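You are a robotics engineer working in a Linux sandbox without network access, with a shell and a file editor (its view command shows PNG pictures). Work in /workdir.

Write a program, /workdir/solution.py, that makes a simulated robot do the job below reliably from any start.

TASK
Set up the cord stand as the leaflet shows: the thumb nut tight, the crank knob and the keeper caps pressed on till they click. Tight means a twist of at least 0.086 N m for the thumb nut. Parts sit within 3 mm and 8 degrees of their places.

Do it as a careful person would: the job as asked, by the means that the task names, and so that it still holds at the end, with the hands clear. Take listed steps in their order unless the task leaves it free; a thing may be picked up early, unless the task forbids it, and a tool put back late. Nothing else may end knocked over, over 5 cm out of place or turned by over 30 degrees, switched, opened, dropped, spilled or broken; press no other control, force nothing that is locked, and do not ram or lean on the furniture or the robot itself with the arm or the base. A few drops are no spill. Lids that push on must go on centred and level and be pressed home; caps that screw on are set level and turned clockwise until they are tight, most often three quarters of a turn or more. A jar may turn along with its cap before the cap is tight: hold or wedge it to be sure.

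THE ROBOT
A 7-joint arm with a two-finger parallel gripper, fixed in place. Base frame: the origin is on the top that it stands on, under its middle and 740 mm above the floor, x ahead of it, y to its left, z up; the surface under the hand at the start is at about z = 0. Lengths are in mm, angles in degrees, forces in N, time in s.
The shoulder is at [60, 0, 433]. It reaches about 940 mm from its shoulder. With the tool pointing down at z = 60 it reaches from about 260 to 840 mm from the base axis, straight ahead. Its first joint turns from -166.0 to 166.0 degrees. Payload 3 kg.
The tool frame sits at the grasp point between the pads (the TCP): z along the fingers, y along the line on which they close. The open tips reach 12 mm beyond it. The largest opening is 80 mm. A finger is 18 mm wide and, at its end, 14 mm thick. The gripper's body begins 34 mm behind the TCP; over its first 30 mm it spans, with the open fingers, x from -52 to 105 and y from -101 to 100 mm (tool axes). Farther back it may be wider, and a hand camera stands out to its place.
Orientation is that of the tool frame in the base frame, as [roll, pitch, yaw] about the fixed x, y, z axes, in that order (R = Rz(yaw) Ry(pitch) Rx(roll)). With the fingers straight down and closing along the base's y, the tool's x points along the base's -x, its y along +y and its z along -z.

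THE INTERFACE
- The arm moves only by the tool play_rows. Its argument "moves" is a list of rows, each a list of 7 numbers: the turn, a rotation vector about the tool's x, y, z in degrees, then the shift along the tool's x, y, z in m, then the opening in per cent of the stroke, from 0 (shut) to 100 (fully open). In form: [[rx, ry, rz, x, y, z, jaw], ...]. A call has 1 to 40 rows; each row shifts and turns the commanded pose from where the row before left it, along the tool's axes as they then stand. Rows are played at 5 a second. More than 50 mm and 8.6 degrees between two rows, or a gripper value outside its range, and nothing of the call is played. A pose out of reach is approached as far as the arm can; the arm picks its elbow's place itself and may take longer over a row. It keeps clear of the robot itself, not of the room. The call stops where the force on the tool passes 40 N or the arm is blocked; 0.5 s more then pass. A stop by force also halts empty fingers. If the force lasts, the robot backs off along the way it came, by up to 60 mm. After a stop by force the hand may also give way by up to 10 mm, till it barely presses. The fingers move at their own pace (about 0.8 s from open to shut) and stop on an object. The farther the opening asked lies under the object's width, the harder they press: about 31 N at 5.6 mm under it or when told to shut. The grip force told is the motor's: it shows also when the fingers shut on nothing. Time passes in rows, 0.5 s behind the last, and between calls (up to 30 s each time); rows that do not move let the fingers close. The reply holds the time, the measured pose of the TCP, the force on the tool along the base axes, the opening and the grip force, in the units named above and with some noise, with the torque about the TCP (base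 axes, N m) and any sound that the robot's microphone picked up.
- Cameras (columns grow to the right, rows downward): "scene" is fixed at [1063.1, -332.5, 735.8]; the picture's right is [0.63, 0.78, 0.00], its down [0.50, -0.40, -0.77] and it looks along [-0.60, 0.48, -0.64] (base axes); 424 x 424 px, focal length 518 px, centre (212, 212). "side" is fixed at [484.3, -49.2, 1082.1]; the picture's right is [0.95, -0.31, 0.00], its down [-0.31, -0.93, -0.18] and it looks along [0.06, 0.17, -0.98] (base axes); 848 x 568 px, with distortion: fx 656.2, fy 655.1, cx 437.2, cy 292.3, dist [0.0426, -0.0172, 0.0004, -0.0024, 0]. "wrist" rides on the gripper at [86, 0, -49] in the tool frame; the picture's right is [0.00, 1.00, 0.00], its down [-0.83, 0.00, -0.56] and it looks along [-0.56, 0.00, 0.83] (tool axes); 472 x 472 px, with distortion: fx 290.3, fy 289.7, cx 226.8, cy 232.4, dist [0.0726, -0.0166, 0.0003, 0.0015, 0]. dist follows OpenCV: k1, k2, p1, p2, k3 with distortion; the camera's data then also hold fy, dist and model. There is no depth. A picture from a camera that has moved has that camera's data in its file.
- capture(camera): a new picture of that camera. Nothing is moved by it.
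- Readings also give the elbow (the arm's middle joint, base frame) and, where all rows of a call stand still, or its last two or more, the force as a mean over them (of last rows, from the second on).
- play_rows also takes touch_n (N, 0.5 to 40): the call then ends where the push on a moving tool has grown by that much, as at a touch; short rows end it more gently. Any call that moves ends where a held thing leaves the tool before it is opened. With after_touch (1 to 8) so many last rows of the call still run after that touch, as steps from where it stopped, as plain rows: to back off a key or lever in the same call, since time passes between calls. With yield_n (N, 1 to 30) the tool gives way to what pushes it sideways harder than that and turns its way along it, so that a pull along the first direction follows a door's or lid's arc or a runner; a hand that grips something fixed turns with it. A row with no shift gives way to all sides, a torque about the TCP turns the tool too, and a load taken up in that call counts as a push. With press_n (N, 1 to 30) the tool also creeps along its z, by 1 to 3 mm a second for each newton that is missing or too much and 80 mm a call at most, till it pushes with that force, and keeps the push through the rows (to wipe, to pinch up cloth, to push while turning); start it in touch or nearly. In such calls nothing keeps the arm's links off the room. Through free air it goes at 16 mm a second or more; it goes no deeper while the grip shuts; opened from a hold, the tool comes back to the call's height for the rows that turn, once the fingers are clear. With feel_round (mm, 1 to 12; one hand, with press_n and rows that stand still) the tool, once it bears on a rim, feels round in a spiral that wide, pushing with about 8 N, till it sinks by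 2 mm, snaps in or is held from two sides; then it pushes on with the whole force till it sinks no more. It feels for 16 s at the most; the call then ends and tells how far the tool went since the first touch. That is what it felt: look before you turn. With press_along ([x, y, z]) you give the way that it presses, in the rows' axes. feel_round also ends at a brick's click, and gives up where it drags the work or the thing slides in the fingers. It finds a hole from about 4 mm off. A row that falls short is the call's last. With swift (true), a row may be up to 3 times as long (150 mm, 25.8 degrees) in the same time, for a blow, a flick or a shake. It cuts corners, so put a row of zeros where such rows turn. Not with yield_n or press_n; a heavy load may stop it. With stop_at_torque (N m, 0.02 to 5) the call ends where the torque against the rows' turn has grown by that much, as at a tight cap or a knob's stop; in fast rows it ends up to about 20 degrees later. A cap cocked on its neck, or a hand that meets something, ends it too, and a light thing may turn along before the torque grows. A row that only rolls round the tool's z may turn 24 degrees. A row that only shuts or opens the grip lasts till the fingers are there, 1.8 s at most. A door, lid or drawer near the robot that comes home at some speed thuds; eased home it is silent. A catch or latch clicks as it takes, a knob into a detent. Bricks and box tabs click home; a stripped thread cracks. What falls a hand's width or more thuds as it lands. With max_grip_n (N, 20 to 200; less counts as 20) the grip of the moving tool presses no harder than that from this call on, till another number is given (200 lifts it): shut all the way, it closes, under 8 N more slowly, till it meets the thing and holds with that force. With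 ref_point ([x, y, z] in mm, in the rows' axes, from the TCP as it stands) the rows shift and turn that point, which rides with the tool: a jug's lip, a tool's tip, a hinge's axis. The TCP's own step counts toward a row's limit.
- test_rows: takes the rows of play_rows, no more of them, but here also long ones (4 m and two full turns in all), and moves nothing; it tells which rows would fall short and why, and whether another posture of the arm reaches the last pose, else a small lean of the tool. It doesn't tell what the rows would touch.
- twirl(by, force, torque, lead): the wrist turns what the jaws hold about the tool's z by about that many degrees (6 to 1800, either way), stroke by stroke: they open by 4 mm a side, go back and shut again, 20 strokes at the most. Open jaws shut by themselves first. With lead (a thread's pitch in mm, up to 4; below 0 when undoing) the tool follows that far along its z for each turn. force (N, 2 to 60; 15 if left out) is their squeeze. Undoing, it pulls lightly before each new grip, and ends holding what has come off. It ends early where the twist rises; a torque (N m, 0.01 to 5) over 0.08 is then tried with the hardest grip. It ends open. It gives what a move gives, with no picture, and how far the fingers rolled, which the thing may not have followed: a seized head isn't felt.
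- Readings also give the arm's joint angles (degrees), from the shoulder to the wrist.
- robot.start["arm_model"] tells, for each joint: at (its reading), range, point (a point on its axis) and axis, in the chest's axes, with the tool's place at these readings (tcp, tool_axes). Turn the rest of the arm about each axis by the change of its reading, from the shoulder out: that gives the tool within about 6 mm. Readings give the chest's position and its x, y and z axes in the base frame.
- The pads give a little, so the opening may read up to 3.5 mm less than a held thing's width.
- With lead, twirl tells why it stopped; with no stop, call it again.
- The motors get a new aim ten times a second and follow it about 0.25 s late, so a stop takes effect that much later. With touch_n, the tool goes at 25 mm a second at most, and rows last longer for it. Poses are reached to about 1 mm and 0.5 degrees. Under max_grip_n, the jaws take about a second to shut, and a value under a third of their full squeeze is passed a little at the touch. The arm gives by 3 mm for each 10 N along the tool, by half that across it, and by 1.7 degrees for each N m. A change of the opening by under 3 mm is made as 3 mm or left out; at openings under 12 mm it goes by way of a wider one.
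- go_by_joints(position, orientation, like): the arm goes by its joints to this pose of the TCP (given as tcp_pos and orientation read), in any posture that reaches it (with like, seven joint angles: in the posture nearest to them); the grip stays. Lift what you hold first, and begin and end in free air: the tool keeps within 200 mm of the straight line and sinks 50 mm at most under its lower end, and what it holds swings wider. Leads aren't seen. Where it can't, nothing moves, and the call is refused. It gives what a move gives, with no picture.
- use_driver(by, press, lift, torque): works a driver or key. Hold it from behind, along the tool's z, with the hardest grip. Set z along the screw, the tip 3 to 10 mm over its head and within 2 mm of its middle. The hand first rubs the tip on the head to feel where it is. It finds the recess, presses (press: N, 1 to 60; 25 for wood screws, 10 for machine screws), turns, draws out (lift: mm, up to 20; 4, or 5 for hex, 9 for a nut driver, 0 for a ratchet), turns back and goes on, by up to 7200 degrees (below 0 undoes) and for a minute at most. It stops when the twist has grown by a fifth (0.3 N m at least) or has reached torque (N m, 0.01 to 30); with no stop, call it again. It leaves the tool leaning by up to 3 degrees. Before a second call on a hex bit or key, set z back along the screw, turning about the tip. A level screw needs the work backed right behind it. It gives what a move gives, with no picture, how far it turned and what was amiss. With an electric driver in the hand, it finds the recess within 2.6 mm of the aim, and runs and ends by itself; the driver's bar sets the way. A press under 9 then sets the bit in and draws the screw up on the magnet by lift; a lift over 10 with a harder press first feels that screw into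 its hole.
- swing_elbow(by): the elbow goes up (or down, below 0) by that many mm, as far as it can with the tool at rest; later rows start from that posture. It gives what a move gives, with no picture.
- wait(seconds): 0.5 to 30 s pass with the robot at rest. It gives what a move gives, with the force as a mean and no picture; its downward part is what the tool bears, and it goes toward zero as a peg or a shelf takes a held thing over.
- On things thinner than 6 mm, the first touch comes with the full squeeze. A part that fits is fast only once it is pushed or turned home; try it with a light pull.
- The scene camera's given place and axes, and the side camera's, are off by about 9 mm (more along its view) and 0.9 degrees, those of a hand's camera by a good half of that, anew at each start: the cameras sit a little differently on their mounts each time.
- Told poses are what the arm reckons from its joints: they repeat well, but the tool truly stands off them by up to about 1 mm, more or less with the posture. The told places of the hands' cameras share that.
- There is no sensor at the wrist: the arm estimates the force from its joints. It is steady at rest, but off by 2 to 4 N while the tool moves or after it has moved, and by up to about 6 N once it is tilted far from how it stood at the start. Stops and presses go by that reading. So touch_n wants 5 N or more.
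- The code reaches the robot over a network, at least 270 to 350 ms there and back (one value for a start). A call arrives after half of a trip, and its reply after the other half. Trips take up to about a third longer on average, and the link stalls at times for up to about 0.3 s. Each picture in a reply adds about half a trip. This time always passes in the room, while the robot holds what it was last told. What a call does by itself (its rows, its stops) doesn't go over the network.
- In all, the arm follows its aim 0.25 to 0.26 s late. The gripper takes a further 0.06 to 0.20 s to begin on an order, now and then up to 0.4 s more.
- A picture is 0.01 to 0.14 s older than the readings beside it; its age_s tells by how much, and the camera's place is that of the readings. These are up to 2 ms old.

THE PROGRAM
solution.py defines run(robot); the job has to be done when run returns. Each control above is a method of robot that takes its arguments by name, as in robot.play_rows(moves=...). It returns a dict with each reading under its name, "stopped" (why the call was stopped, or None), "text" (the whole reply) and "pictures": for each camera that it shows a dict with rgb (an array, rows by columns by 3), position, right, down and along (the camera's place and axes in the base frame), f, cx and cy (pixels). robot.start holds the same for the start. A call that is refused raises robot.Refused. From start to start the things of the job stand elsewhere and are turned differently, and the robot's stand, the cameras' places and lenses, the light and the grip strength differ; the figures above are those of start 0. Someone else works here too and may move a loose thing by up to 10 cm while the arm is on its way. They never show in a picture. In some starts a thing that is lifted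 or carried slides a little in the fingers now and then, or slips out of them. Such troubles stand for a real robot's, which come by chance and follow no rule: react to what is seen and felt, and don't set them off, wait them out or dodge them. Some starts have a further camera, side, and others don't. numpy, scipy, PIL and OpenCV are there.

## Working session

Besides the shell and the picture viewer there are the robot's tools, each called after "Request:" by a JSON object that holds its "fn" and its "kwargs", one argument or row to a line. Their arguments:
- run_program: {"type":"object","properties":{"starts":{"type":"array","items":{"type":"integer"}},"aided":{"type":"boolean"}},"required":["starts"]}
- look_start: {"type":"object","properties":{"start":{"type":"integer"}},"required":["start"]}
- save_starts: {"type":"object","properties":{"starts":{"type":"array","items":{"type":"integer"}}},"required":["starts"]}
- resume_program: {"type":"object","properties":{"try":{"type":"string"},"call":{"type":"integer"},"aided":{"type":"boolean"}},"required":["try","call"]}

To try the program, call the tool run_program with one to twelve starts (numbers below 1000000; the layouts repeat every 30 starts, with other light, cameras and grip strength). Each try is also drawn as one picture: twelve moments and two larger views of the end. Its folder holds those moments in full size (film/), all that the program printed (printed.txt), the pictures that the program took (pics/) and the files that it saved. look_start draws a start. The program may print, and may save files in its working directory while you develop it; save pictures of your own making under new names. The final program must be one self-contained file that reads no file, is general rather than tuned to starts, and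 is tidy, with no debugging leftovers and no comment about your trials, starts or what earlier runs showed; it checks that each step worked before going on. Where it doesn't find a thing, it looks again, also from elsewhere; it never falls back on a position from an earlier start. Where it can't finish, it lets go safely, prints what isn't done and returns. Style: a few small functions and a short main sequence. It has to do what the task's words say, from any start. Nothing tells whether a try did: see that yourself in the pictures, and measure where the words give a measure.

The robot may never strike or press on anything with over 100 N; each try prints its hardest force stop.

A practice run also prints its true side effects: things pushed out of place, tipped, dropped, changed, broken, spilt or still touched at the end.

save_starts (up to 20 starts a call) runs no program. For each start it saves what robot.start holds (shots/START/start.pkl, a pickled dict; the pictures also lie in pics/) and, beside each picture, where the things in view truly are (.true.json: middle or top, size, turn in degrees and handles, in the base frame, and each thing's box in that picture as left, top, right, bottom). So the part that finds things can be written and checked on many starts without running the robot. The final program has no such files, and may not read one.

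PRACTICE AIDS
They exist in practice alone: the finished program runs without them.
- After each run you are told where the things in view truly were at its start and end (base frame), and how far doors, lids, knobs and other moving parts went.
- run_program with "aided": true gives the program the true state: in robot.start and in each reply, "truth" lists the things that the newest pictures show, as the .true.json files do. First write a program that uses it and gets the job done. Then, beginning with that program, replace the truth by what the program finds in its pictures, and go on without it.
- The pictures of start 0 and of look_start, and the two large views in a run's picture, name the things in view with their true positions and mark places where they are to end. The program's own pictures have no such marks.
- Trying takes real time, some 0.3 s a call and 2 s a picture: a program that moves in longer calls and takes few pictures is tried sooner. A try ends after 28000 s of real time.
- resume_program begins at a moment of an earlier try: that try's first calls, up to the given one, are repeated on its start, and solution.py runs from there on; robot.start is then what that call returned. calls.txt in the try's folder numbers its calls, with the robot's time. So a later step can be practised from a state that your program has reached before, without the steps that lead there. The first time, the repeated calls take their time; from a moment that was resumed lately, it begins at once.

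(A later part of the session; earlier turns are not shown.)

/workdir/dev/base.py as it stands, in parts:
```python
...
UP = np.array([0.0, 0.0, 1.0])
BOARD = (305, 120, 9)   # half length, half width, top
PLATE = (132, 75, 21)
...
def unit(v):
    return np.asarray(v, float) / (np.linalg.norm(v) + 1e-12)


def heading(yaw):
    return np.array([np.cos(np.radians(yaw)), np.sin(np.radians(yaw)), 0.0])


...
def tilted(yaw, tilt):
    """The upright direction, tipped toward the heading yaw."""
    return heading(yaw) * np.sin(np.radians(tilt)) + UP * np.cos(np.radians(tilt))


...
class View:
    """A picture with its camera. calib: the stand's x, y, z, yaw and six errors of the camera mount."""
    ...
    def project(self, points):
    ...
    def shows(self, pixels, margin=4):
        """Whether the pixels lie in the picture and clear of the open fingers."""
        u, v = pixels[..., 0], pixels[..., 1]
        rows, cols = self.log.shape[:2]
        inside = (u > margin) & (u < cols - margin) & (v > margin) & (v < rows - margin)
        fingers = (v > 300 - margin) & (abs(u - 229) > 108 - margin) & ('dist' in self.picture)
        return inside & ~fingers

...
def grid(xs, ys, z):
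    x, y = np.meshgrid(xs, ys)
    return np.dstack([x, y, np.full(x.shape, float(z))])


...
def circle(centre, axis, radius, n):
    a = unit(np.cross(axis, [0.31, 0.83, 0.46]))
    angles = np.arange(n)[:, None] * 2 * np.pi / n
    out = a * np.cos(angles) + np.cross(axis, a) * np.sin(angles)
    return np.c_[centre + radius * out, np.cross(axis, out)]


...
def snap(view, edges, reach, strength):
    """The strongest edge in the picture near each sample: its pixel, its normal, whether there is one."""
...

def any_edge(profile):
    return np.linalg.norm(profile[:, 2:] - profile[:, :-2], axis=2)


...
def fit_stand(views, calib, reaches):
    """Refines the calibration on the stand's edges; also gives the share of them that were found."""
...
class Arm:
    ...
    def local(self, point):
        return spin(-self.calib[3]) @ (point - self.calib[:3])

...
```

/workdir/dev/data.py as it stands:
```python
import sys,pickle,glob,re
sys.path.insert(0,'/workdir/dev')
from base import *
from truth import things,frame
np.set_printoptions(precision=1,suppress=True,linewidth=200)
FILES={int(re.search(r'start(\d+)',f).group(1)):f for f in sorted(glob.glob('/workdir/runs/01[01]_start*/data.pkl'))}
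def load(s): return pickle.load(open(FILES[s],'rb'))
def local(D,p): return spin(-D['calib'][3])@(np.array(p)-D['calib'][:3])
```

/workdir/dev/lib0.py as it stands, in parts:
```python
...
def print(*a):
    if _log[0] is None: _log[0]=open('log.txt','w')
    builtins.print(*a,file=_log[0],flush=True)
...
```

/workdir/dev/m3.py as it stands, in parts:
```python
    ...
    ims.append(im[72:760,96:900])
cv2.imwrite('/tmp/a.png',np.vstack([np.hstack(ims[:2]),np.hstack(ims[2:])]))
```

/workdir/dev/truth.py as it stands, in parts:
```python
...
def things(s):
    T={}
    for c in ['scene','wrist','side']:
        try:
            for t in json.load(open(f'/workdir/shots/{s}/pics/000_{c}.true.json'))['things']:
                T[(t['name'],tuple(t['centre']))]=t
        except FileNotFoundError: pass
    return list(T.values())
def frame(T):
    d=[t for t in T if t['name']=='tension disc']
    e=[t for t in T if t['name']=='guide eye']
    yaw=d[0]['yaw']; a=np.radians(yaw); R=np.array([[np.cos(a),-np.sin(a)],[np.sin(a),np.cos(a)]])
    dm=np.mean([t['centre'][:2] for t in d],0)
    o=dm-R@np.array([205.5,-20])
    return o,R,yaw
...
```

```bash
cd /workdir/dev; cat > vis.py <<'E'
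from base import *

# A round part: its size, the bevel at its closed end (0 if it is open at both), its colour.
Kind = namedtuple('Kind', 'name radius height bore bevel colour')
EYE = Kind('guide eye', 9, 8, 4.5, 0, 'pink')
DISC = Kind('tension disc', 15, 6, 3.5, 0, 'grey')
SPRING = Kind('spring', 6, 16, 0, 0, 'wire')
NUT = Kind('thumb nut', 12.5, 13, 3, 0, 'yellow')
ROLLER = Kind('pinch roller', 12, 14, 3.5, 0, 'grey')
WHEEL = Kind('measuring wheel', 40, 12, 0, 0, 'yellow')
KNOB = Kind('crank knob', 8, 26, 3.5, 2, 'red')
SPOOL = Kind('cord spool', 25.5, 55, 4.5, 0, 'blue')
CAP = Kind('keeper cap', 10, 16, 4.5, 2, 'black')
FLANGE = SPOOL._replace(height=3)
KINDS = [EYE, DISC, SPRING, NUT, ROLLER, WHEEL, KNOB, SPOOL, CAP]
FAN = np.array([heading(a)[:2] for a in range(0, 360, 12)])


def floor_at(p):
    x, y = abs(p[..., 0]), abs(p[..., 1])
    return np.maximum(*[top * ((x < hx) & (y < hy)) for hx, hy, top in (BOARD, PLATE)])


def reference_colour(views):
    """The colour half way between the board's and the table's: the pictures' white balance."""
    medians = []
    for points in grid(np.arange(-280, 280, 4), np.arange(-112, -84, 4), BOARD[2]), grid(np.arange(-280, 280, 6), np.arange(-300, -140, 6), 0):
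        medians.append(np.median(np.vstack([v.at(points)[v.shows(v.project(points))] for v in views]), 0))
    return np.mean(medians, 0)


def morph(mask, how, size):
    return cv2.morphologyEx(np.uint8(mask), how, cv2.getStructuringElement(cv2.MORPH_ELLIPSE, (size, size))) > 0


def colour_masks(view, balance):
    """The pixels of each colour; 'bare' are those of the table, the board and the plate."""
    r, light, b = np.moveaxis(np.float32(view.log - balance), -1, 0)
    red, blue = r - light, b - light
    pale = blue + 0.36 * red
    bare = (abs(pale) < 0.11) & (abs(red) < 0.33)
    shade = light - cv2.blur(light * bare, (61, 61)) / (cv2.blur(np.float32(bare), (61, 61)) + 1e-3)
    grey = (pale > 0.125) & (red < 0.19) & (blue < 0.45)
    dark = (shade < -0.8) & (red < 0.4) & (blue < 0.45)
    masks = {'grey': morph(grey | dark, cv2.MORPH_OPEN, 5), 'black': morph(dark | grey & (shade < -0.3), cv2.MORPH_OPEN, 5),
             'wire': morph(grey, cv2.MORPH_CLOSE, 5), 'yellow': (pale < -0.17) & (shade > -1) | (pale < -0.4),
             'red': (red > 0.55) & (pale > 0.1), 'blue': blue > 0.44, 'pink': (pale > 0.16) & (red > 0.12) & (red < 0.5)}
    return {name: morph(mask, cv2.MORPH_CLOSE, 3) for name, mask in masks.items()} | {'bare': bare, 'shade': shade}


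class Part(namedtuple('Part', 'kind centre axis')):
    """A round part; its axis points from the open end to the closed one."""

    def rims(self):
        k = self.kind
        profile = [(k.radius, -k.height / 2), (k.radius, k.height / 2 - k.bevel), (k.radius - k.bevel, k.height / 2)]
        ring = circle(0, self.axis, 1, 32)[:, :3]
        return np.vstack([self.centre + h * self.axis + r * ring for r, h in profile])

    def end(self, side):
        return self.centre + side * self.axis * self.kind.height / 2

    def edges(self, view):
        """Edge samples on the part's outline, and on the rim and bore of the end that faces the view."""
        points = self.rims()
        pixels = view.project(points)
        ring = cv2.convexHull(pixels.astype(np.float32), returnPoints=False)[:, 0]
        ring = np.r_[ring, ring[0]]
        length = np.r_[0, np.cumsum(np.linalg.norm(np.diff(pixels[ring], axis=0), axis=1))]
        spots = np.linspace(0, length[-1], 48, endpoint=False)
        a, b = (np.array([np.interp(spots + d, length, c, period=length[-1]) for c in points[ring].T]).T for d in (-0.3, 0.3))
        edges = [np.c_[(a + b) / 2, (b - a) / np.linalg.norm(b - a, axis=1)[:, None]]]
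        facing = unit(view.p - self.centre) @ self.axis
        if abs(facing) > 0.45 and self.kind.bore and not (self.kind.bevel and facing > 0):
            end = self.end(np.sign(facing))
            edges += [circle(end, self.axis, self.kind.bore, 16), circle(end, self.axis, self.kind.radius, 24)]
        return np.vstack(edges)

    def moved(self, change):
        return self._replace(centre=self.centre + change[:3], axis=Rotation.from_rotvec(change[3:]).apply(self.axis))

    @property
    def tilt(self):
        return np.degrees(np.arccos(np.clip(self.axis[2], -1, 1)))


def blobs(mask):
    return [c[:, 0] for c in cv2.findContours(np.uint8(mask), cv2.RETR_EXTERNAL, cv2.CHAIN_APPROX_NONE)[0] if len(c) > 11]


def width_of(view, pixels, point):
    """The diameter of a ball at that point which would look as large as the blob."""
    depth = (point - view.p) @ view.R[:, 2]
    area = (cv2.contourArea(cv2.convexHull(pixels)) + len(pixels) / 2) * depth / np.linalg.norm(point - view.p)
    return 2 * np.sqrt(area / np.pi) * depth / view.focal[0]


def usual_width(kind):
    return np.sqrt(2 * kind.radius * (kind.radius + 0.7 * kind.height) + 0.5 * kind.radius ** 2)


def fit_silhouettes(views, masks, kind, near):
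    """Poses of the part that match the blobs near that point in all the views, best first."""
    extents = []
    for view, mask in zip(views, masks):
        scale = view.focal[0] / np.linalg.norm(near - view.p)
        found = [(np.linalg.norm(b.mean(0) - view.project(near)) / scale / 25 + 2 * abs(np.log(width_of(view, b, near) / usual_width(kind))), b)
                 for b in blobs(mask[kind.colour])]
        cost, blob = min(found, key=lambda f: f[0], default=(9, None))
        if cost > 2.5:
            return []
        extents.append((blob @ FAN.T).max(0) + 0.4)

    def misses(change, part):
        points = part.moved(change[:6]).rims()
        return np.concatenate([(v.project(points) @ FAN.T).max(0) + change[6] - e for v, e in zip(views, extents)] + [change[3:6] / 10, change[6:] * 2])
    fits = []
    for axis in [UP] + [tilted(a, 50) for a in range(0, 360, 90)] + [heading(a) for a in range(0, 180, 45)]:
        part = Part(kind, near, axis)
        fit = least_squares(misses, np.zeros(7), args=(part,), loss='soft_l1', f_scale=0.7, x_scale=[1, 1, 1, .1, .1, .1, 1], max_nfev=15)
        part = part.moved(fit.x[:6])
        fits.append((fit.cost, part))
    fits.sort(key=lambda f: f[0])
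    return [f for i, f in enumerate(fits) if all(abs(f[1].axis @ g[1].axis) < 0.98 for g in fits[:i])]


def part_edge(profile):
    change = profile[:, 2:] - profile[:, :-2]
    grey = change.mean(2, keepdims=True)
    return np.linalg.norm(np.concatenate([grey, 3 * (change - grey)], 2), axis=2)


def fit_edges(views, part, freedom=np.eye(6), reaches=(3, 2, 1.5)):
    """Refines a part's pose on its edges; also gives the share of them that were found."""
    for reach in reaches:
        edges = [part.edges(v) for v in views]
        found = [snap(v, e, reach, part_edge) for v, e in zip(views, edges)]

        def misses(x):
            change = x @ freedom
            turn = Rotation.from_rotvec(change[3:])
            return np.concatenate([((v.project(turn.apply(e[:, :3] - part.centre) + part.centre + change[:3]) - at) * normal).sum(1)[ok]
                                   for v, e, (at, normal, ok) in zip(views, edges, found)] + [change / [5, 5, 5, .3, .3, .3]])
        fit = least_squares(misses, np.zeros(len(freedom)), loss='cauchy', f_scale=reach / 3, max_nfev=8)
        part = part.moved(fit.x @ freedom)
    return part, (abs(fit.fun[:-6]) < 0.8).sum() / sum(map(len, edges))


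def openness(views, part, side):
    """Above 0 if the views show a dark bore in that end of the part, below 0 if they show it closed."""
    end, evidence = part.end(side), 0
    for view in views:
        facing = unit(view.p - end) @ part.axis * side
        bore, face = (np.median(view.at(circle(end, part.axis, r, 16)[:, :3]).mean(1)) for r in (0.5 * part.kind.bore, part.kind.radius - 2.5))
        evidence += max(facing - 0.15, 0) * (np.clip(face - bore, 0, 0.6) - 0.22)
    return evidence
E
cat > t_fit.py <<'E'
from data import *
from vis import *
import time,collections
np.set_printoptions(precision=1)
want=sys.argv[1].split(','); ims=[]; E=collections.defaultdict(list)
for s in sorted(FILES):
    D=load(s); V=[View(p,D['calib']) for p in D['cal']+D['survey']]
    D['calib'],_=fit_stand(V,D['calib']*[1,1,0,1,1,1,1,1,1,1],(4,2,1.5)); bal=reference_colour(V)
    o,R,yaw=frame(things(s))
    for t,pics,tt in D['close']:
        k=t['name'].split()[-1]
        if k not in want: continue
        K=[K for K in KINDS if K.name.endswith(k)][0]; c=local(D,t['centre']); 
        c=c+{'spool':26*UP,'wheel':-6*UP,'eye':14*UP}.get(k,0)
        if K is SPOOL: K=FLANGE
        W=[View(p,D['calib']) for p in pics]; M=[colour_masks(v,bal) for v in W]
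        t0=time.time(); F=fit_silhouettes(W,M,K,c+[4,-3,2])
        if not F: print(s,k,'NONE'); continue
        p0=F[0][1]
        if K.bevel and openness(W,p0,1)>openness(W,p0,-1) or not K.bevel and p0.axis[2]<0: p0=p0._replace(axis=-p0.axis)
        p,q=fit_edges(W,p0) if K is not SPRING else (p0,0)
        e=p.centre-c
        if k=='spool': e=e-26*p.axis+26*UP
        tt=90 if k=='eye' else t['tilt']
        E[k].append(np.r_[e,p.tilt-tt,q,F[0][0],p0.centre-p.centre,p0.tilt-tt])
        if np.linalg.norm(e)>2.3 or abs(p.tilt-tt)>5 or (q<.6 and K is not SPRING) or '-v' in sys.argv:
            print(s,k,'e0',p0.centre-c,'e',e,f'tilt {p0.tilt:.0f} {p.tilt:.0f} /{tt} q={q:.2f}',[round(f[0]) for f in F[:3]],f'{openness(W,p,1):.2f} {openness(W,p,-1):.2f}' if K.bevel else '')
            for v,m in zip(W,M):
                uv=v.project(c); n=64 if K.radius<20 else 150; z=160/n
                im=v.picture['rgb'].copy(); im=cv2.resize(cv2.getRectSubPix(im,(n,n),tuple(map(float,uv))),None,fx=z,fy=z,interpolation=cv2.INTER_CUBIC)
                mk=cv2.resize(cv2.getRectSubPix(np.uint8(m[K.colour])*255,(n,n),tuple(map(float,uv))),None,fx=z,fy=z)
                cv2.drawContours(im,cv2.findContours(np.uint8(mk>127),cv2.RETR_EXTERNAL,1)[0],-1,(0,255,255),1)
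                for u in v.project(p.edges(v)[:,:3]): cv2.circle(im,tuple(((u-uv)*z+79.5).round().astype(int)),0,(255,0,255),-1)
                cv2.putText(im,f'{s} {k}',(2,10),0,.35,(255,255,255),1); ims.append(im)
for k,e in E.items(): e=np.array(e); print(k,len(e),'mean',np.round(np.mean(e,0),2).tolist(),'\n    sd',np.round(np.std(e,0),2).tolist(),'qmin',e[:,4].min().round(2),'cmax',e[:,5].max().round())
if ims:
    ims=ims[:50]; ims+=[ims[0]*0]*(-len(ims)%10)
    cv2.imwrite('/tmp/a.png',np.vstack([np.hstack(ims[i:i+10]) for i in range(0,len(ims),10)])[...,::-1])
E
time python3 t_fit.py cap,nut,roller,knob,spring,spool,wheel,eye,disc
```

```text
0 disc e0 [1.8 0.6 1.4] e [0.5 0.1 0.3] tilt 23 7 /0 q=0.57 [153, 171] 
0 spring e0 [-0.4 -1.4  4. ] e [-0.4 -1.4  4. ] tilt 60 60 /90 q=0.00 [23, 29, 35] 
3 cap e0 [ 0.8  0.1 -4.6] e [ 1.2 -0.  -3.3] tilt 3 1 /0 q=0.97 [4, 13, 16] -0.24 0.00
3 eye e0 [ 1.4 -0.2 -1.9] e [ 1.5  0.3 -2.9] tilt 87 91 /90 q=0.66 [10, 48, 49] 
3 spool e0 [ 0.7  0.4 -3.2] e [ 1.   0.4 -3.3] tilt 1 1 /0 q=0.91 [2, 344] 
3 cap e0 [ 1.5  0.5 -3.4] e [ 1.6  0.4 -2.6] tilt 3 1 /0 q=1.00 [4, 12, 15] -0.22 0.00
3 cap e0 [ 0.9  0.9 -2.9] e [ 0.7  0.6 -2.6] tilt 4 2 /0 q=0.86 [6, 17, 20] -0.21 0.00
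3 nut e0 [ 1.2  1.5 -1.1] e [ 1.3  1.3 -2.2] tilt 2 1 /0 q=0.70 [7, 9, 11] 
3 spool e0 [ 0.7  9.8 -4.1] e [ 0.8  0.6 -2.5] tilt 21 21 /21 q=0.83 [4, 258, 277] 
3 disc e0 [1.1 0.9 0.4] e [ 0.5  1.2 -1.7] tilt 9 5 /0 q=0.61 [38] 
3 roller e0 [ 0.1  1.1 -0.6] e [-0.1  1.  -0.6] tilt 2 1 /0 q=0.60 [18, 23, 27] 
5 eye e0 [ 1.  -0.8  1.1] e [ 0.9 -0.7  1. ] tilt 81 87 /90 q=0.60 [15, 49, 49] 
5 cap e0 [ 0.8 -0.8 -1.3] e [ 1.  -1.2 -0.7] tilt 1 9 /0 q=0.79 [4, 15, 16] -0.25 0.00
5 disc e0 [ 0.5 -0.3  0.8] e [0.4 0.1 0.3] tilt 9 9 /0 q=0.61 [13, 31] 
5 spring e0 [ 0.6 -1.1  0.1] e [ 0.6 -1.1  0.1] tilt 7 7 /0 q=0.00 [7, 33, 38] 
7 disc e0 [2.2 1.4 4.3] e [-0.4  0.9 -0.6] tilt 21 6 /0 q=0.67 [550, 594] 
7 spring e0 [-1.2  1.1  2.9] e [-1.2  1.1  2.9] tilt 45 45 /90 q=0.00 [15, 18, 21] 
10 cap e0 [-1.1 -1.5 -1.4] e [-0.7 -1.7 -0.5] tilt 2 8 /0 q=0.88 [4, 12, 13] -0.30 0.00
10 cap e0 [-1.2 -1.  -1.2] e [-1.5 -1.3 -1.4] tilt 3 2 /0 q=0.89 [3, 14, 15] -0.23 0.00
10 disc e0 [9.8 2.9 9.2] e [7.7 2.4 8.9] tilt 48 52 /0 q=0.31 [495, 503, 505] 
10 knob e0 [ 0.5 -1.1  0.9] e [-0.9 -0.6 -0.1] tilt 84 83 /90 q=0.90 [6, 24, 159] 0.06 0.01
11 spool e0 [-0.2  5.1 -3.5] e [ 0.6 -1.2 -2.6] tilt 14 14 /13 q=0.80 [5, 313] 
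11 cap e0 [ 0.2  0.7 -3.4] e [ 0.3  0.4 -2.4] tilt 4 1 /0 q=0.99 [4, 15, 16] -0.24 0.00
11 eye e0 [ 0.4 -0.7 -1.1] e [ 0.1  0.  -2.4] tilt 87 93 /90 q=0.62 [11, 21, 52] 
11 nut e0 [ 0.2 -0.6 -0.6] e [ 0.4 -0.8 -2.2] tilt 7 3 /0 q=0.70 [7, 8, 9] 
11 disc e0 [ 2.9 -0.1  2.4] e [ 0.3 -0.3 -1.4] tilt 21 9 /0 q=0.57 [573, 621] 
11 spring e0 [ 0.6 -1.2 -0.7] e [ 0.6 -1.2 -0.7] tilt 6 6 /0 q=0.00 [4, 33, 34] 
12 cap e0 [ 0.4  1.  -2.7] e [ 0.6  0.6 -1.4] tilt 20 8 /0 q=0.65 [12, 16, 17] -0.23 0.00
12 cap e0 [-0.   1.4 -0.8] e [0.5 1.5 0.7] tilt 25 27 /90 q=0.62 [16, 19, 24] -0.35 0.00
12 disc e0 [10.1  2.1  7.5] e [9.4 1.4 8.7] tilt 47 49 /0 q=0.20 [506, 524] 
17 cap e0 [1.6 3.3 0.5] e [2.  2.7 1.5] tilt 62 62 /0 q=0.61 [18, 23, 24] -0.29 0.00
17 cap e0 [-4.6  2.6  0.3] e [-2.8  2.3  2. ] tilt 36 22 /31 q=0.57 [102, 111, 119] -0.30 0.00
17 nut e0 [-0.4 -0.1 -0.5] e [-0.7  0.1 -0. ] tilt 53 56 /48 q=0.60 [14, 30, 32] 
17 disc e0 [-0.3  0.7  3.2] e [-0.6  1.2  0.9] tilt 17 13 /0 q=0.58 [125, 194] 
17 knob e0 [-0.6  0.6 -1. ] e [-0.3  0.7 -1.2] tilt 89 90 /90 q=0.55 [8] 0.00 0.13
18 spool e0 [-12.3   4.2 -12.5] e [ -9.3   5.7 -14.4] tilt 12 11 /0 q=0.23 [341] 
18 disc e0 [-0.3 -0.2  0.5] e [-0.8  0.2 -1.2] tilt 8 6 /0 q=0.61 [29] 
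19 cap e0 [ 0.  -0.2  5.4] e [ 1.6 -0.4  3.7] tilt 131 137 /0 q=0.23 [21, 23, 29] 0.00 -0.03
19 nut e0 [-0.9  0.1  0.5] e [-0.9 -0.1 -0.1] tilt 1 4 /0 q=0.56 [9, 9, 13] 
19 disc e0 [-0.8 -0.4  4.3] e [-1.   0.4  1.4] tilt 18 11 /0 q=0.60 [119, 183] 
23 cap e0 [ 0.4  1.2 -1.3] e [ 0.8  0.9 -2.5] tilt 179 177 /0 q=0.80 [5, 9, 13] 0.00 -0.13
23 cap e0 [ 0.2  1.8 -3.8] e [ 0.8  2.1 -3.9] tilt 37 27 /0 q=0.51 [41, 47, 49] -0.32 0.00
23 nut e0 [ 2.2  1.8 -0.5] e [2.5 1.  0.7] tilt 49 54 /0 q=0.52 [12, 14, 17] 
23 disc e0 [1.  0.3 3.8] e [1.  1.  0.1] tilt 15 5 /0 q=0.61 [117, 183] 
23 spring e0 [0.3 1.6 1.6] e [0.3 1.6 1.6] tilt 75 75 /90 q=0.00 [25, 27, 28] 
27 cap e0 [ 1.   0.8 -3.7] e [ 1.5  0.7 -2. ] tilt 102 106 /90 q=0.40 [19, 19, 20] 0.00 -0.01
27 nut e0 [ 0.9 -0.9  0.2] e [ 1.3 -1.6 -1.3] tilt 1 7 /0 q=0.53 [7, 10, 10] 
27 disc e0 [ 0.4 -0.9  2.7] e [ 0.9 -0.3  0.4] tilt 20 10 /0 q=0.60 [148, 195] 
29 cap e0 [-0.2  2.3  0. ] e [0.1 2.8 2.1] tilt 33 38 /90 q=0.69 [26, 29, 30] -0.18 0.00
29 disc e0 [-0.3  1.3  1.1] e [-0.2  1.1 -0.2] tilt 13 5 /0 q=0.64 [27, 64] 
29 knob e0 [-0.5  0.6  0.7] e [ 0.1  1.2 -0.8] tilt 91 81 /90 q=0.93 [7, 9, 41] -0.04 0.00
cap 41 mean [0.15, 0.23, -0.78, 8.82, 0.85, 12.13, -0.19, 0.25, -0.68, 9.87] 
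    sd [0.98, 1.08, 1.42, 37.9, 0.18, 17.29, 0.44, 0.26, 0.95, 37.91] qmin 0.23 cmax 102.0
spool 28 mean [-0.09, 0.03, -1.16, 1.21, 0.73, 28.58, 0.1, -0.16, 0.18, 1.64] 
    sd [1.93, 1.31, 2.71, 1.91, 0.12, 75.05, 0.38, 0.38, 0.61, 2.28] qmin 0.23 cmax 341.0
eye 14 mean [0.04, 0.07, -0.44, 1.58, 0.71, 11.97, 0.22, -0.45, 0.82, -3.73] 
    sd [0.8, 0.58, 1.15, 1.64, 0.06, 2.33, 0.38, 0.26, 0.61, 2.21] qmin 0.6 cmax 15.0
nut 14 mean [0.28, -0.12, -0.68, 6.97, 0.65, 7.95, -0.22, 0.17, 1.0, 7.26] 
    sd [1.1, 0.86, 1.03, 13.22, 0.07, 2.4, 0.24, 0.46, 0.81, 11.82] qmin 0.52 cmax 14.0
disc 13 mean [1.35, 0.73, 1.21, 14.5, 0.55, 222.67, 0.81, -0.1, 1.99, 20.79] 
    sd [3.14, 0.75, 3.35, 15.38, 0.13, 211.13, 1.0, 0.51, 1.59, 12.4] qmin 0.2 cmax 573.0
wheel 14 mean [-0.01, 0.32, 0.14, 1.7, 0.76, 7.32, 0.3, 0.03, -0.53, 0.94] 
    sd [0.71, 0.67, 0.75, 0.49, 0.03, 1.66, 0.39, 0.35, 0.67, 0.48] qmin 0.69 cmax 11.0
roller 14 mean [-0.04, -0.12, -0.56, 1.52, 0.76, 10.77, 0.31, 0.25, 0.09, 2.27] 
    sd [0.43, 0.77, 0.42, 1.24, 0.06, 7.57, 0.23, 0.36, 0.67, 5.84] qmin 0.6 cmax 32.0
knob 14 mean [0.12, -0.19, -0.18, -0.97, 0.83, 5.73, 0.14, 0.07, 0.13, -0.66] 
    sd [0.64, 1.07, 0.71, 3.06, 0.11, 2.02, 0.47, 0.43, 0.54, 2.62] qmin 0.55 cmax 11.0
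spring 13 mean [-0.07, -0.21, 0.46, -4.06, 0.0, 9.87, 0.0, 0.0, 0.0, -4.06] 
    sd [0.6, 0.87, 1.43, 15.34, 0.0, 6.81, 0.0, 0.0, 0.0, 15.34] qmin 0.0 cmax 25.0
real	1m8.364s
user	1m14.092s
sys	0m0.314s
```

View /tmp/a.png

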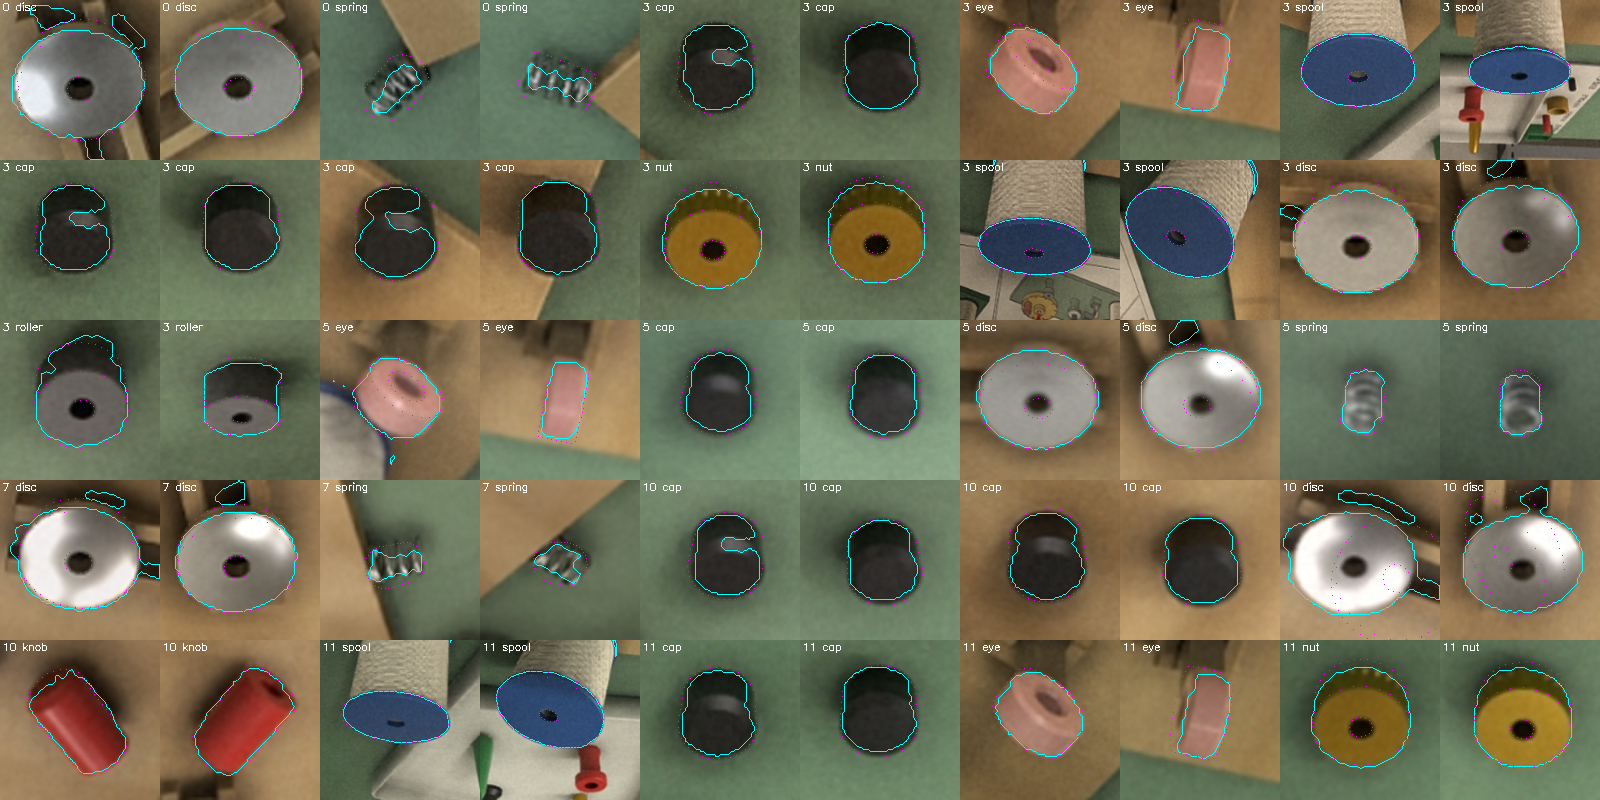

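```bash
cd /workdir/dev; python3 - <<'E'
s=open('vis.py').read()
s=s.replace("""    masks = {'grey': morph(grey | dark, cv2.MORPH_OPEN, 5), 'black': morph(dark | grey & (shade < -0.3), cv2.MORPH_OPEN, 5),
             'wire': morph(grey, cv2.MORPH_CLOSE, 5), 'yellow': (pale < -0.17) & (shade > -1) | (pale < -0.4),
             'red': (red > 0.55) & (pale > 0.1), 'blue': blue > 0.44,""","""    masks = {'grey': morph(grey | dark, cv2.MORPH_OPEN, 5), 'black': morph((shade < -0.62) & (red < 0.4) & (blue < 0.45) | grey & (shade < -0.2), cv2.MORPH_OPEN, 7),
             'steel': morph(grey, cv2.MORPH_CLOSE, 5), 'yellow': (pale < -0.17) & (shade > -1) | (pale < -0.4),
             'red': (red > 0.55) & (pale > 0.1), 'blue': morph(blue > 0.44, cv2.MORPH_OPEN, 9),""")
s=s.replace("DISC = Kind('tension disc', 15, 6, 3.5, 0, 'grey')","DISC = Kind('tension disc', 15, 6, 3.5, 0, 'steel')").replace("0, 0, 'wire')","0, 0, 'steel')")
a=s.index("def fit_silhouettes"); b=s.index("def part_edge")
s=s[:a]+'''def blob_extents(view, mask, kind, near):
    """How far the blob that is most like the part reaches in each direction of the picture, or None."""
    scale = view.focal[0] / np.linalg.norm(near - view.p)
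    found = [(np.linalg.norm(b.mean(0) - view.project(near)) / scale / 25 + 2 * abs(np.log(width_of(view, b, near) / usual_width(kind))), b)
             for b in blobs(mask) if view.shows(b, 1).all()]
    cost, blob = min(found, key=lambda f: f[0], default=(9, None))
    return (blob @ FAN.T).max(0) + 0.4 if cost < 2.5 else None


def fit_blobs(views, extents, part, freedom, rest):
    """Fits the part's outline to the blobs, with its lowest point near the height rest."""
    def misses(x):
        points = part.moved(x[1:] @ freedom).rims()
        return np.concatenate([(v.project(points) @ FAN.T).max(0) + x[0] - e for v, e in zip(views, extents)]
                              + [[x[0], (points[:, 2].min() - rest) / 1.5], x[4:] / 100])
    fit = least_squares(misses, np.zeros(1 + len(freedom)), loss='soft_l1', f_scale=0.7, max_nfev=12)
    return fit.cost / len(views), part.moved(fit.x[1:] @ freedom)


def ways_to_rest(kind, near):
    """Starting axes, each with the number of ways it may move and a cost for being unusual."""
    at_edge = np.ptp(floor_at(circle(near, UP, kind.radius + 9, 16))) > 0
    ways = [(UP, 3, 0)] + [(heading(a), 4, 1) for a in range(0, 180, 45)] + [(tilted(a, 40), 6, 2 if at_edge else 8) for a in range(0, 360, 90)]
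    return ways + [(-axis, n, cost + 0.3) for axis, n, cost in ways if kind.bevel]


'''+s[b:]
s=s.replace("""        return self._replace(centre=self.centre + change[:3], axis=Rotation.from_rotvec(change[3:]).apply(self.axis))""","""        return self._replace(centre=self.centre + change[:3], axis=rotation(change[3:] / 10) @ self.axis)""")
s=s.replace("""            turn = Rotation.from_rotvec(change[3:])
            return np.concatenate([((v.project(turn.apply(e[:, :3] - part.centre) + part.centre + change[:3]) - at) * normal).sum(1)[ok]
                                   for v, e, (at, normal, ok) in zip(views, edges, found)] + [change / [5, 5, 5, .3, .3, .3]])""","""            turn = rotation(change[3:] / 10).T
            return np.concatenate([((v.project((e[:, :3] - part.centre) @ turn + part.centre + change[:3]) - at) * normal).sum(1)[ok]
                                   for v, e, (at, normal, ok) in zip(views, edges, found)] + [change / 4])""")
s=s.replace("def floor_at(p):","MOTIONS = np.eye(6)[[0, 1, 2, 5, 3, 4]]   # three shifts, the turn about the upright, two tips\n\n\ndef rotation(vector):\n    return cv2.Rodrigues(np.asarray(vector, float))[0]\n\n\ndef floor_at(p):")
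s+='''

def hypotheses(views, masks, kind, near, rest):
    seen = [(v, e) for v, m in zip(views, masks) for e in [blob_extents(v, m[kind.colour], kind, near)] if e is not None]
    if len(seen) < 2:
        return []
    views, extents = zip(*seen)
    out = []
    for axis, n, cost in ways_to_rest(kind, near):
        misfit, part = fit_blobs(views, extents, Part(kind, near, axis), MOTIONS[:n], rest if n < 6 or rest > 25 else 0)
        out.append((misfit + cost, misfit, n, part))
    out.sort(key=lambda f: f[0])
    out = [f for i, f in enumerate(out) if all((f[3].axis @ g[3].axis if kind.bevel else abs(f[3].axis @ g[3].axis)) < 0.98 for g in out[:i])][:5]
    res = []
    for cost, misfit, n, part in out:
        part, share = fit_edges(views, part, MOTIONS[:n]) if kind is not SPRING else (part, 0.7)
        wrong = 12 * (openness(views, part, 1) - openness(views, part, -1)) if kind.bevel else 0
        res.append((cost - 15 * share + wrong, misfit, share, wrong, n, part))
    return sorted(res, key=lambda f: f[0])
'''
open('vis.py','w').write(s)
s=open('base.py').read()
s=s.replace('''    a = unit(np.cross(axis, [0.31, 0.83, 0.46]))
    angles = np.arange(n)[:, None] * 2 * np.pi / n
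    out = a * np.cos(angles) + np.cross(axis, a) * np.sin(angles)
    return np.c_[centre + radius * out, np.cross(axis, out)]''','''    a = unit(np.cross(axis, [0.31, 0.83, 0.46]))
    b, angles = np.cross(axis, a), np.arange(n)[:, None] * 2 * np.pi / n
    return np.hstack([centre + radius * (a * np.cos(angles) + b * np.sin(angles)), b * np.cos(angles) - a * np.sin(angles)])''')
open('base.py','w').write(s)
s=open('t_fit.py').read()
a=s.index("        c=c+{'spool'"); b=s.index("            for v,m in zip(W,M):")
s=s[:a]+'''        c=c+{'spool':26*UP,'wheel':-6*UP,'eye':14*UP,'disc':2.5*UP}.get(k,0)
        if K is SPOOL: K=FLANGE
        if K is DISC: K=DISC._replace(height=1)
        W=[View(p,D['calib']) for p in pics]; M=[colour_masks(v,bal) for v in W]
        rest={'spool':c[2]-1.5,'eye':38,'disc':21}.get(k,floor_at(c))
        t0=time.time(); F=hypotheses(W,M,K,c+[4,-3,2],rest)
        if not F: print(s,k,'NONE'); continue
        p=F[0][5]; q=F[0][2]
        if not K.bevel and p.axis[2]<0: p=p._replace(axis=-p.axis)
        e=p.centre-c
        if k=='spool': e=e-26*p.axis+26*UP
        tt=90 if k=='eye' else t['tilt']
        mg=F[1][0]-F[0][0] if len(F)>1 else 99
        E[k].append(np.r_[e,p.tilt-tt,q,F[0][1],time.time()-t0])
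        if np.linalg.norm(e[:2])>2.3 or abs(p.tilt-tt)>6 or q<.5 or mg<1 or '-v' in sys.argv:
            print(s,k,'e',e,f'true {tt}:',' | '.join(f'{f[0]:.1f} m{f[1]:.0f} q{f[2]:.2f} w{f[3]:.1f} n{f[4]} t{f[5].tilt:.0f}' for f in F[:3]))
'''+s[b:]
open('t_fit.py','w').write(s)
E
time python3 t_fit.py cap,nut,roller,knob,spring,spool,wheel,eye,disc
```

```text
0 spring e [-0.4 -1.3  4.1] true 90: 1.9 m10 q0.70 w0.0 n6 t61 | 3.9 m13 q0.70 w0.0 n4 t90 | 8.9 m17 q0.70 w0.0 n6 t28
3 eye e [ 1.2  0.4 -2.7] true 90: -0.6 m6 q0.49 w0.0 n4 t90 | 24.1 m28 q0.25 w0.0 n3 t0 | 25.0 m23 q0.40 w0.0 n6 t32
5 cap e [-0.3 -0.6 -2.3] true 0: -8.8 m2 q0.48 w-3.2 n3 t0 | -2.7 m2 q0.57 w3.5 n3 t180 | 3.3 m9 q0.51 w0.9 n4 t90
5 cap e [ 0.8 -0.8 -1.9] true 0: -8.4 m1 q0.44 w-3.1 n3 t0 | -2.0 m2 q0.50 w3.4 n3 t180 | 3.4 m9 q0.46 w-0.4 n4 t90
5 disc e [ 0.9 -0.9 -0.5] true 0: -4.7 m3 q0.49 w0.0 n3 t0 | 73.1 m76 q0.23 w0.0 n4 t90 | 73.6 m76 q0.21 w0.0 n4 t90
7 spring e [-1.2  1.2  3. ] true 90: -1.2 m7 q0.70 w0.0 n6 t45 | -0.6 m8 q0.70 w0.0 n6 t65 | 1.1 m10 q0.70 w0.0 n6 t79
10 cap e [-2.  -1.3 -3.3] true 0: -8.9 m2 q0.48 w-3.5 n3 t0 | -1.6 m2 q0.50 w3.4 n3 t180 | 3.3 m9 q0.49 w0.9 n4 t90
12 cap e [ 0.5  0.1 -1.7] true 0: -7.2 m3 q0.48 w-3.0 n3 t0 | -0.8 m3 q0.53 w3.4 n3 t180 | 0.3 m6 q0.58 w0.7 n6 t100
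12 cap e [2.2 0.9 1. ] true 0: -3.9 m8 q0.73 w-2.7 n6 t18 | 1.7 m11 q0.48 w-2.3 n3 t0 | 5.4 m8 q0.54 w3.2 n6 t162
12 cap e [0.3 1.5 0.6] true 90: 6.1 m11 q0.60 w-4.2 n6 t27 | 6.4 m13 q0.80 w-2.3 n6 t61 | 13.1 m19 q0.49 w-0.2 n4 t90
17 cap e [1.7 2.5 0.9] true 0: -0.8 m11 q0.64 w-4.0 n6 t28 | 3.1 m12 q0.52 w-2.6 n6 t54 | 7.6 m13 q0.47 w0.0 n4 t90
17 cap e [-3.5  2.3  2.1] true 31: 42.0 m50 q0.42 w-4.0 n6 t26 | 51.4 m50 q0.33 w4.1 n6 t151 | 54.0 m60 q0.45 w-0.1 n4 t90
18 nut e [-1.7  0.1 -2.7] true 0: -3.5 m4 q0.49 w0.0 n3 t0 | -2.2 m4 q0.58 w0.0 n6 t14 | -1.0 m6 q0.62 w0.0 n6 t37
18 knob e [ 0.8 -0.2 -1.9] true 118: -3.4 m6 q0.79 w0.3 n6 t64 | -0.9 m8 q0.62 w-0.3 n4 t90 | -0.7 m6 q0.60 w0.6 n6 t110
19 cap e [-1.4 -0.8 -1.2] true 0: 1.0 m8 q0.49 w0.2 n3 t0 | 1.5 m8 q0.52 w1.3 n3 t180 | 3.5 m11 q0.51 w-0.9 n4 t90
19 cap e [-0.6 -0.2  1.1] true 0: 23.9 m31 q0.51 w-1.1 n6 t38 | 28.1 m35 q0.50 w-1.6 n6 t35 | 28.6 m40 q0.57 w-3.1 n3 t0
27 cap e [ 1.3  0.6 -0.7] true 90: 0.7 m11 q0.60 w-2.6 n4 t90 | 0.8 m11 q0.47 w-2.8 n3 t0 | 4.0 m11 q0.59 w1.0 n4 t90
27 nut e [ 0.8 -1.3 -0.8] true 0: -3.7 m4 q0.49 w0.0 n3 t0 | 4.4 m6 q0.61 w0.0 n6 t35 | 4.7 m6 q0.64 w0.0 n6 t34
27 knob e [ 2.2 -1.2 -1.1] true 90: -6.6 m2 q0.66 w0.1 n4 t90 | -3.0 m4 q0.55 w0.4 n4 t90 | 7.5 m12 q0.60 w-3.7 n6 t56
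29 cap e [0.5 2.8 1.6] true 90: 3.7 m13 q0.57 w-2.6 n6 t35 | 11.1 m16 q0.34 w-0.9 n4 t90 | 11.2 m17 q0.55 w0.0 n6 t126
29 eye e [-0.7  0.8 -0.2] true 90: 0.9 m7 q0.47 w0.0 n4 t90 | 9.0 m9 q0.51 w0.0 n6 t60 | 17.1 m23 q0.41 w0.0 n3 t0
29 cap e [-0.9  0.9 -1.9] true 0: -5.5 m4 q0.44 w-3.1 n3 t0 | 0.1 m5 q0.51 w2.9 n3 t180 | 4.6 m10 q0.46 w1.0 n4 t90
29 roller e [-0.5  0.8  0. ] true 0: -3.5 m6 q0.74 w0.0 n6 t3 | -3.4 m6 q0.61 w0.0 n3 t0 | 2.6 m8 q0.50 w0.0 n6 t65
cap 41 mean [-0.04, 0.26, -1.36, -0.93, 0.6, 7.24, 0.67] 
    sd [1.13, 1.0, 1.38, 15.27, 0.11, 9.27, 0.33] qmin 0.42 cmax 50.0
spool 28 mean [0.1, 0.0, -0.79, 0.22, 0.7, 3.05, 0.36] 
    sd [0.75, 0.72, 0.96, 0.46, 0.08, 0.97, 0.2] qmin 0.55 cmax 5.0
eye 14 mean [-0.01, -0.04, -0.54, 0.0, 0.57, 6.5, 0.41] 
    sd [0.7, 0.59, 1.04, 0.0, 0.05, 1.62, 0.19] qmin 0.47 cmax 10.0
nut 14 mean [0.12, 0.04, -1.3, 0.26, 0.57, 4.36, 0.46] 
    sd [1.01, 0.9, 1.2, 0.98, 0.07, 1.79, 0.23] qmin 0.49 cmax 9.0
disc 13 mean [0.11, 0.07, -1.16, 0.0, 0.73, 9.0, 0.42] 
    sd [0.73, 0.71, 0.59, 0.0, 0.1, 10.44, 0.23] qmin 0.49 cmax 39.0
wheel 14 mean [0.04, 0.44, 0.0, 0.0, 0.67, 3.49, 0.35] 
    sd [0.73, 0.67, 0.78, 0.0, 0.07, 0.99, 0.16] qmin 0.56 cmax 6.0
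roller 14 mean [0.04, -0.15, -0.75, 0.06, 0.68, 6.22, 0.41] 
    sd [0.45, 0.79, 0.54, 0.9, 0.07, 5.21, 0.19] qmin 0.51 cmax 23.0
knob 14 mean [0.49, -0.04, -0.76, -3.88, 0.64, 2.9, 0.62] 
    sd [0.77, 0.91, 0.67, 13.99, 0.09, 1.26, 0.27] qmin 0.5 cmax 6.0
spring 13 mean [-0.08, -0.22, 0.49, -5.66, 0.7, 5.19, 0.24] 
    sd [0.59, 0.89, 1.43, 13.65, 0.0, 3.15, 0.13] qmin 0.7 cmax 13.0
real	1m31.637s
user	1m23.968s
sys	0m0.430s
```

```bash
cd /workdir/dev; cat > t1.py <<'E'
from data import *
from vis import *
np.set_printoptions(precision=2)
s=3
D=load(s); V=[View(p,D['calib']) for p in D['cal']+D['survey']]
D['calib'],_=fit_stand(V,D['calib']*[1,1,0,1,1,1,1,1,1,1],(4,2,1.5)); bal=reference_colour(V)
for t,pics,tt in D['close']:
    if 'cap' in t['name']:
        c=local(D,t['centre']); W=[View(p,D['calib']) for p in pics]
        p=Part(CAP,c,UP)
        for fr in (MOTIONS[:3],MOTIONS,MOTIONS[:3]):
            p,q=fit_edges(W,p,fr); print(p.centre-c,p.tilt,q)
        for v in W:
            e=p.edges(v); at,n,ok=snap(v,e,2,part_edge); print(((at-v.project(e[:,:3]))*n).sum(1).round(1)[::2],ok.mean())
E
python3 t1.py
```

```text
[ 1.05  0.03 -4.05] 0.0 0.6875
[ 1.22 -0.03 -3.31] 1.1350938959868078 0.96875
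[ 0.97  0.04 -4.13] 1.1350938959868078 0.6979166666666666
[ 0.5  0.2  0.1  0.6  0.3  0.3  0.2  1.   0.  -0.1 -0.   0.5  0.1  0.3  0.5  0.6  0.7  0.7  1.   1.   1.1  0.9  0.8  0.8] 1.0
[ 0.  -0.1 -0.3  0.1  0.2  0.2  0.3  0.1  0.2  0.6  0.2  1.   2.   1.3  1.   1.3  1.3  1.2  1.1  0.8  0.5  0.4  0.2 -0.1] 1.0
[ 1.29  0.45 -3.42] 0.0 0.6458333333333334
[ 1.61  0.43 -2.63] 0.730696810109016 1.0
[ 1.29  0.44 -3.42] 0.730696810109016 0.6770833333333334
[ 0.8  0.7  0.7  0.6  0.7  0.7  0.3  0.7  0.  -0.   0.   0.1  0.1  0.1  0.4  0.5  0.9  1.   1.   1.1  1.1  1.2  1.1  0.7] 1.0
[ 0.1 -0.1  0.   0.1  0.   0.1  0.2  0.   0.1  0.3  0.2  0.9  0.8  0.6  1.1  1.1  1.4  1.4  1.1  0.9  0.6  0.4  0.4  0.1] 1.0
[ 0.68  0.71 -3.46] 0.0 0.5208333333333334
[ 0.77  0.57 -2.61] 1.5143838123754254 0.8645833333333334
[ 0.71  0.8  -3.37] 1.5143838123754254 0.53125
[ 0.4  0.2 -0.1  0.6  1.1  1.1  0.4  0.8  0.1 -0.3  1.4  1.6  0.6  1.   1.1  1.4  1.2  1.3  1.2  0.8  0.7  0.6  0.5  0.8] 1.0
[ 0.1 -0.2 -0.2  0.  -0.   0.2  0.2  1.9  0.1  0.3  0.2  1.1  1.8  1.3  1.4  1.6  1.5  1.4  1.4  1.1  0.8  0.5  0.4  0.4] 1.0
```

```bash
cd /workdir/dev; python3 - <<'E'
s=open('vis.py').read()
s=s.replace("MOTIONS = np.eye(6)[[0, 1, 2, 5, 3, 4]]   # three shifts, the turn about the upright, two tips\n\n\n","")
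s=s.replace("""    def moved(self, change):""","""    def motions(self, n):
        \"\"\"The first n ways to move: three shifts, a swing about the upright, a tip.\"\"\"
        tip = unit(np.cross(self.axis, UP + [1e-3, 0, 0]))
        return np.r_[np.eye(6)[:3], np.c_[np.zeros((2, 3)), [np.cross(self.axis, tip), tip]]][:n]

    def moved(self, change):""")
s=s.replace("(tilted(a, 40), 6, 2","(tilted(a, 40), 5, 2").replace("MOTIONS[:n], rest if n < 6","Part(kind, near, axis).motions(n), rest if n < 5").replace("fit_edges(views, part, MOTIONS[:n])","fit_edges(views, part, part.motions(n))")
a=s.index("def part_edge"); b=s.index("def fit_edges"); s=s[:a]+s[b:]
s=s.replace("part_edge","any_edge").replace("freedom=np.eye(6), ","freedom, ")
open('vis.py','w').write(s)
s=open('base.py').read()
s=s.replace("""    return np.linalg.norm(profile[:, 2:] - profile[:, :-2], axis=2)
""","""    \"\"\"The strength of an edge, with changes of hue counting more than those of light.\"\"\"
    colour = np.exp(profile)
    change = (colour[:, 2:] - colour[:, :-2]) / colour.mean(1, keepdims=True)
    grey = change.mean(2, keepdims=True)
    return np.linalg.norm(np.concatenate([grey, 2.5 * (change - grey)], 2), axis=2)
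""")
open('base.py','w').write(s)
E
time python3 t_fit.py cap,nut,roller,knob,spring
```

```text
0 spring e [-0.4 -1.3  4.1] true 90: 1.9 m10 q0.70 w0.0 n5 t61 | 4.0 m13 q0.70 w0.0 n4 t90 | 8.9 m17 q0.70 w0.0 n5 t28
7 spring e [-1.2  1.2  3. ] true 90: -1.2 m7 q0.70 w0.0 n5 t45 | -0.6 m8 q0.70 w0.0 n5 t65 | 1.1 m10 q0.70 w0.0 n5 t79
12 cap e [2.  0.8 0.9] true 0: -4.2 m8 q0.71 w-3.3 n5 t12 | -2.0 m11 q0.76 w-1.7 n3 t0 | 5.7 m8 q0.52 w3.2 n5 t166
12 cap e [-0.4  1.2 -0.2] true 90: 6.6 m11 q0.57 w-4.2 n5 t26 | 8.1 m13 q0.69 w-2.4 n5 t60 | 9.6 m19 q0.77 w0.5 n4 t90
17 cap e [2.2 3.1 1.7] true 0: -0.3 m11 q0.60 w-3.9 n5 t27 | 1.5 m12 q0.61 w-2.9 n5 t62 | 7.6 m13 q0.53 w1.0 n4 t90
17 cap e [-3.   2.3  1.5] true 31: 40.6 m50 q0.50 w-4.2 n5 t26 | 51.2 m50 q0.38 w4.1 n5 t150 | 52.4 m60 q0.55 w-0.1 n4 t90
18 knob e [ 0.9 -0.1 -2.4] true 118: -2.8 m6 q0.77 w0.5 n5 t62 | -0.6 m8 q0.65 w0.1 n4 t90 | 0.3 m6 q0.51 w0.2 n5 t107
19 cap e [-0.6 -0.3  1. ] true 0: 23.3 m31 q0.52 w-1.6 n5 t36 | 26.6 m40 q0.75 w-2.5 n3 t0 | 28.0 m31 q0.52 w2.5 n5 t163
29 cap e [0.5 2.9 1.9] true 90: 3.5 m13 q0.60 w-2.4 n5 t37 | 9.9 m16 q0.43 w-0.8 n4 t90 | 11.1 m17 q0.46 w0.3 n4 t90
cap 41 mean [0.08, 0.24, -0.81, -1.14, 0.87, 7.22, 0.51] 
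    sd [1.01, 1.05, 1.13, 14.79, 0.14, 9.28, 0.09] qmin 0.5 cmax 50.0
nut 14 mean [0.04, 0.07, -1.29, 0.28, 0.63, 4.36, 0.33] 
    sd [0.97, 0.89, 0.96, 0.58, 0.03, 1.79, 0.07] qmin 0.58 cmax 9.0
roller 14 mean [0.09, -0.13, -0.81, -0.0, 0.77, 6.26, 0.31] 
    sd [0.42, 0.77, 0.48, 0.0, 0.07, 5.2, 0.06] qmin 0.58 cmax 23.0
knob 14 mean [0.36, -0.1, -0.64, -3.98, 0.81, 2.91, 0.5] 
    sd [0.62, 0.88, 0.64, 14.36, 0.09, 1.25, 0.09] qmin 0.64 cmax 6.0
spring 13 mean [-0.08, -0.22, 0.46, -5.66, 0.7, 5.2, 0.19] 
    sd [0.59, 0.89, 1.45, 13.64, 0.0, 3.15, 0.04] qmin 0.7 cmax 13.0
real	0m47.955s
user	0m53.224s
sys	0m0.284s
```

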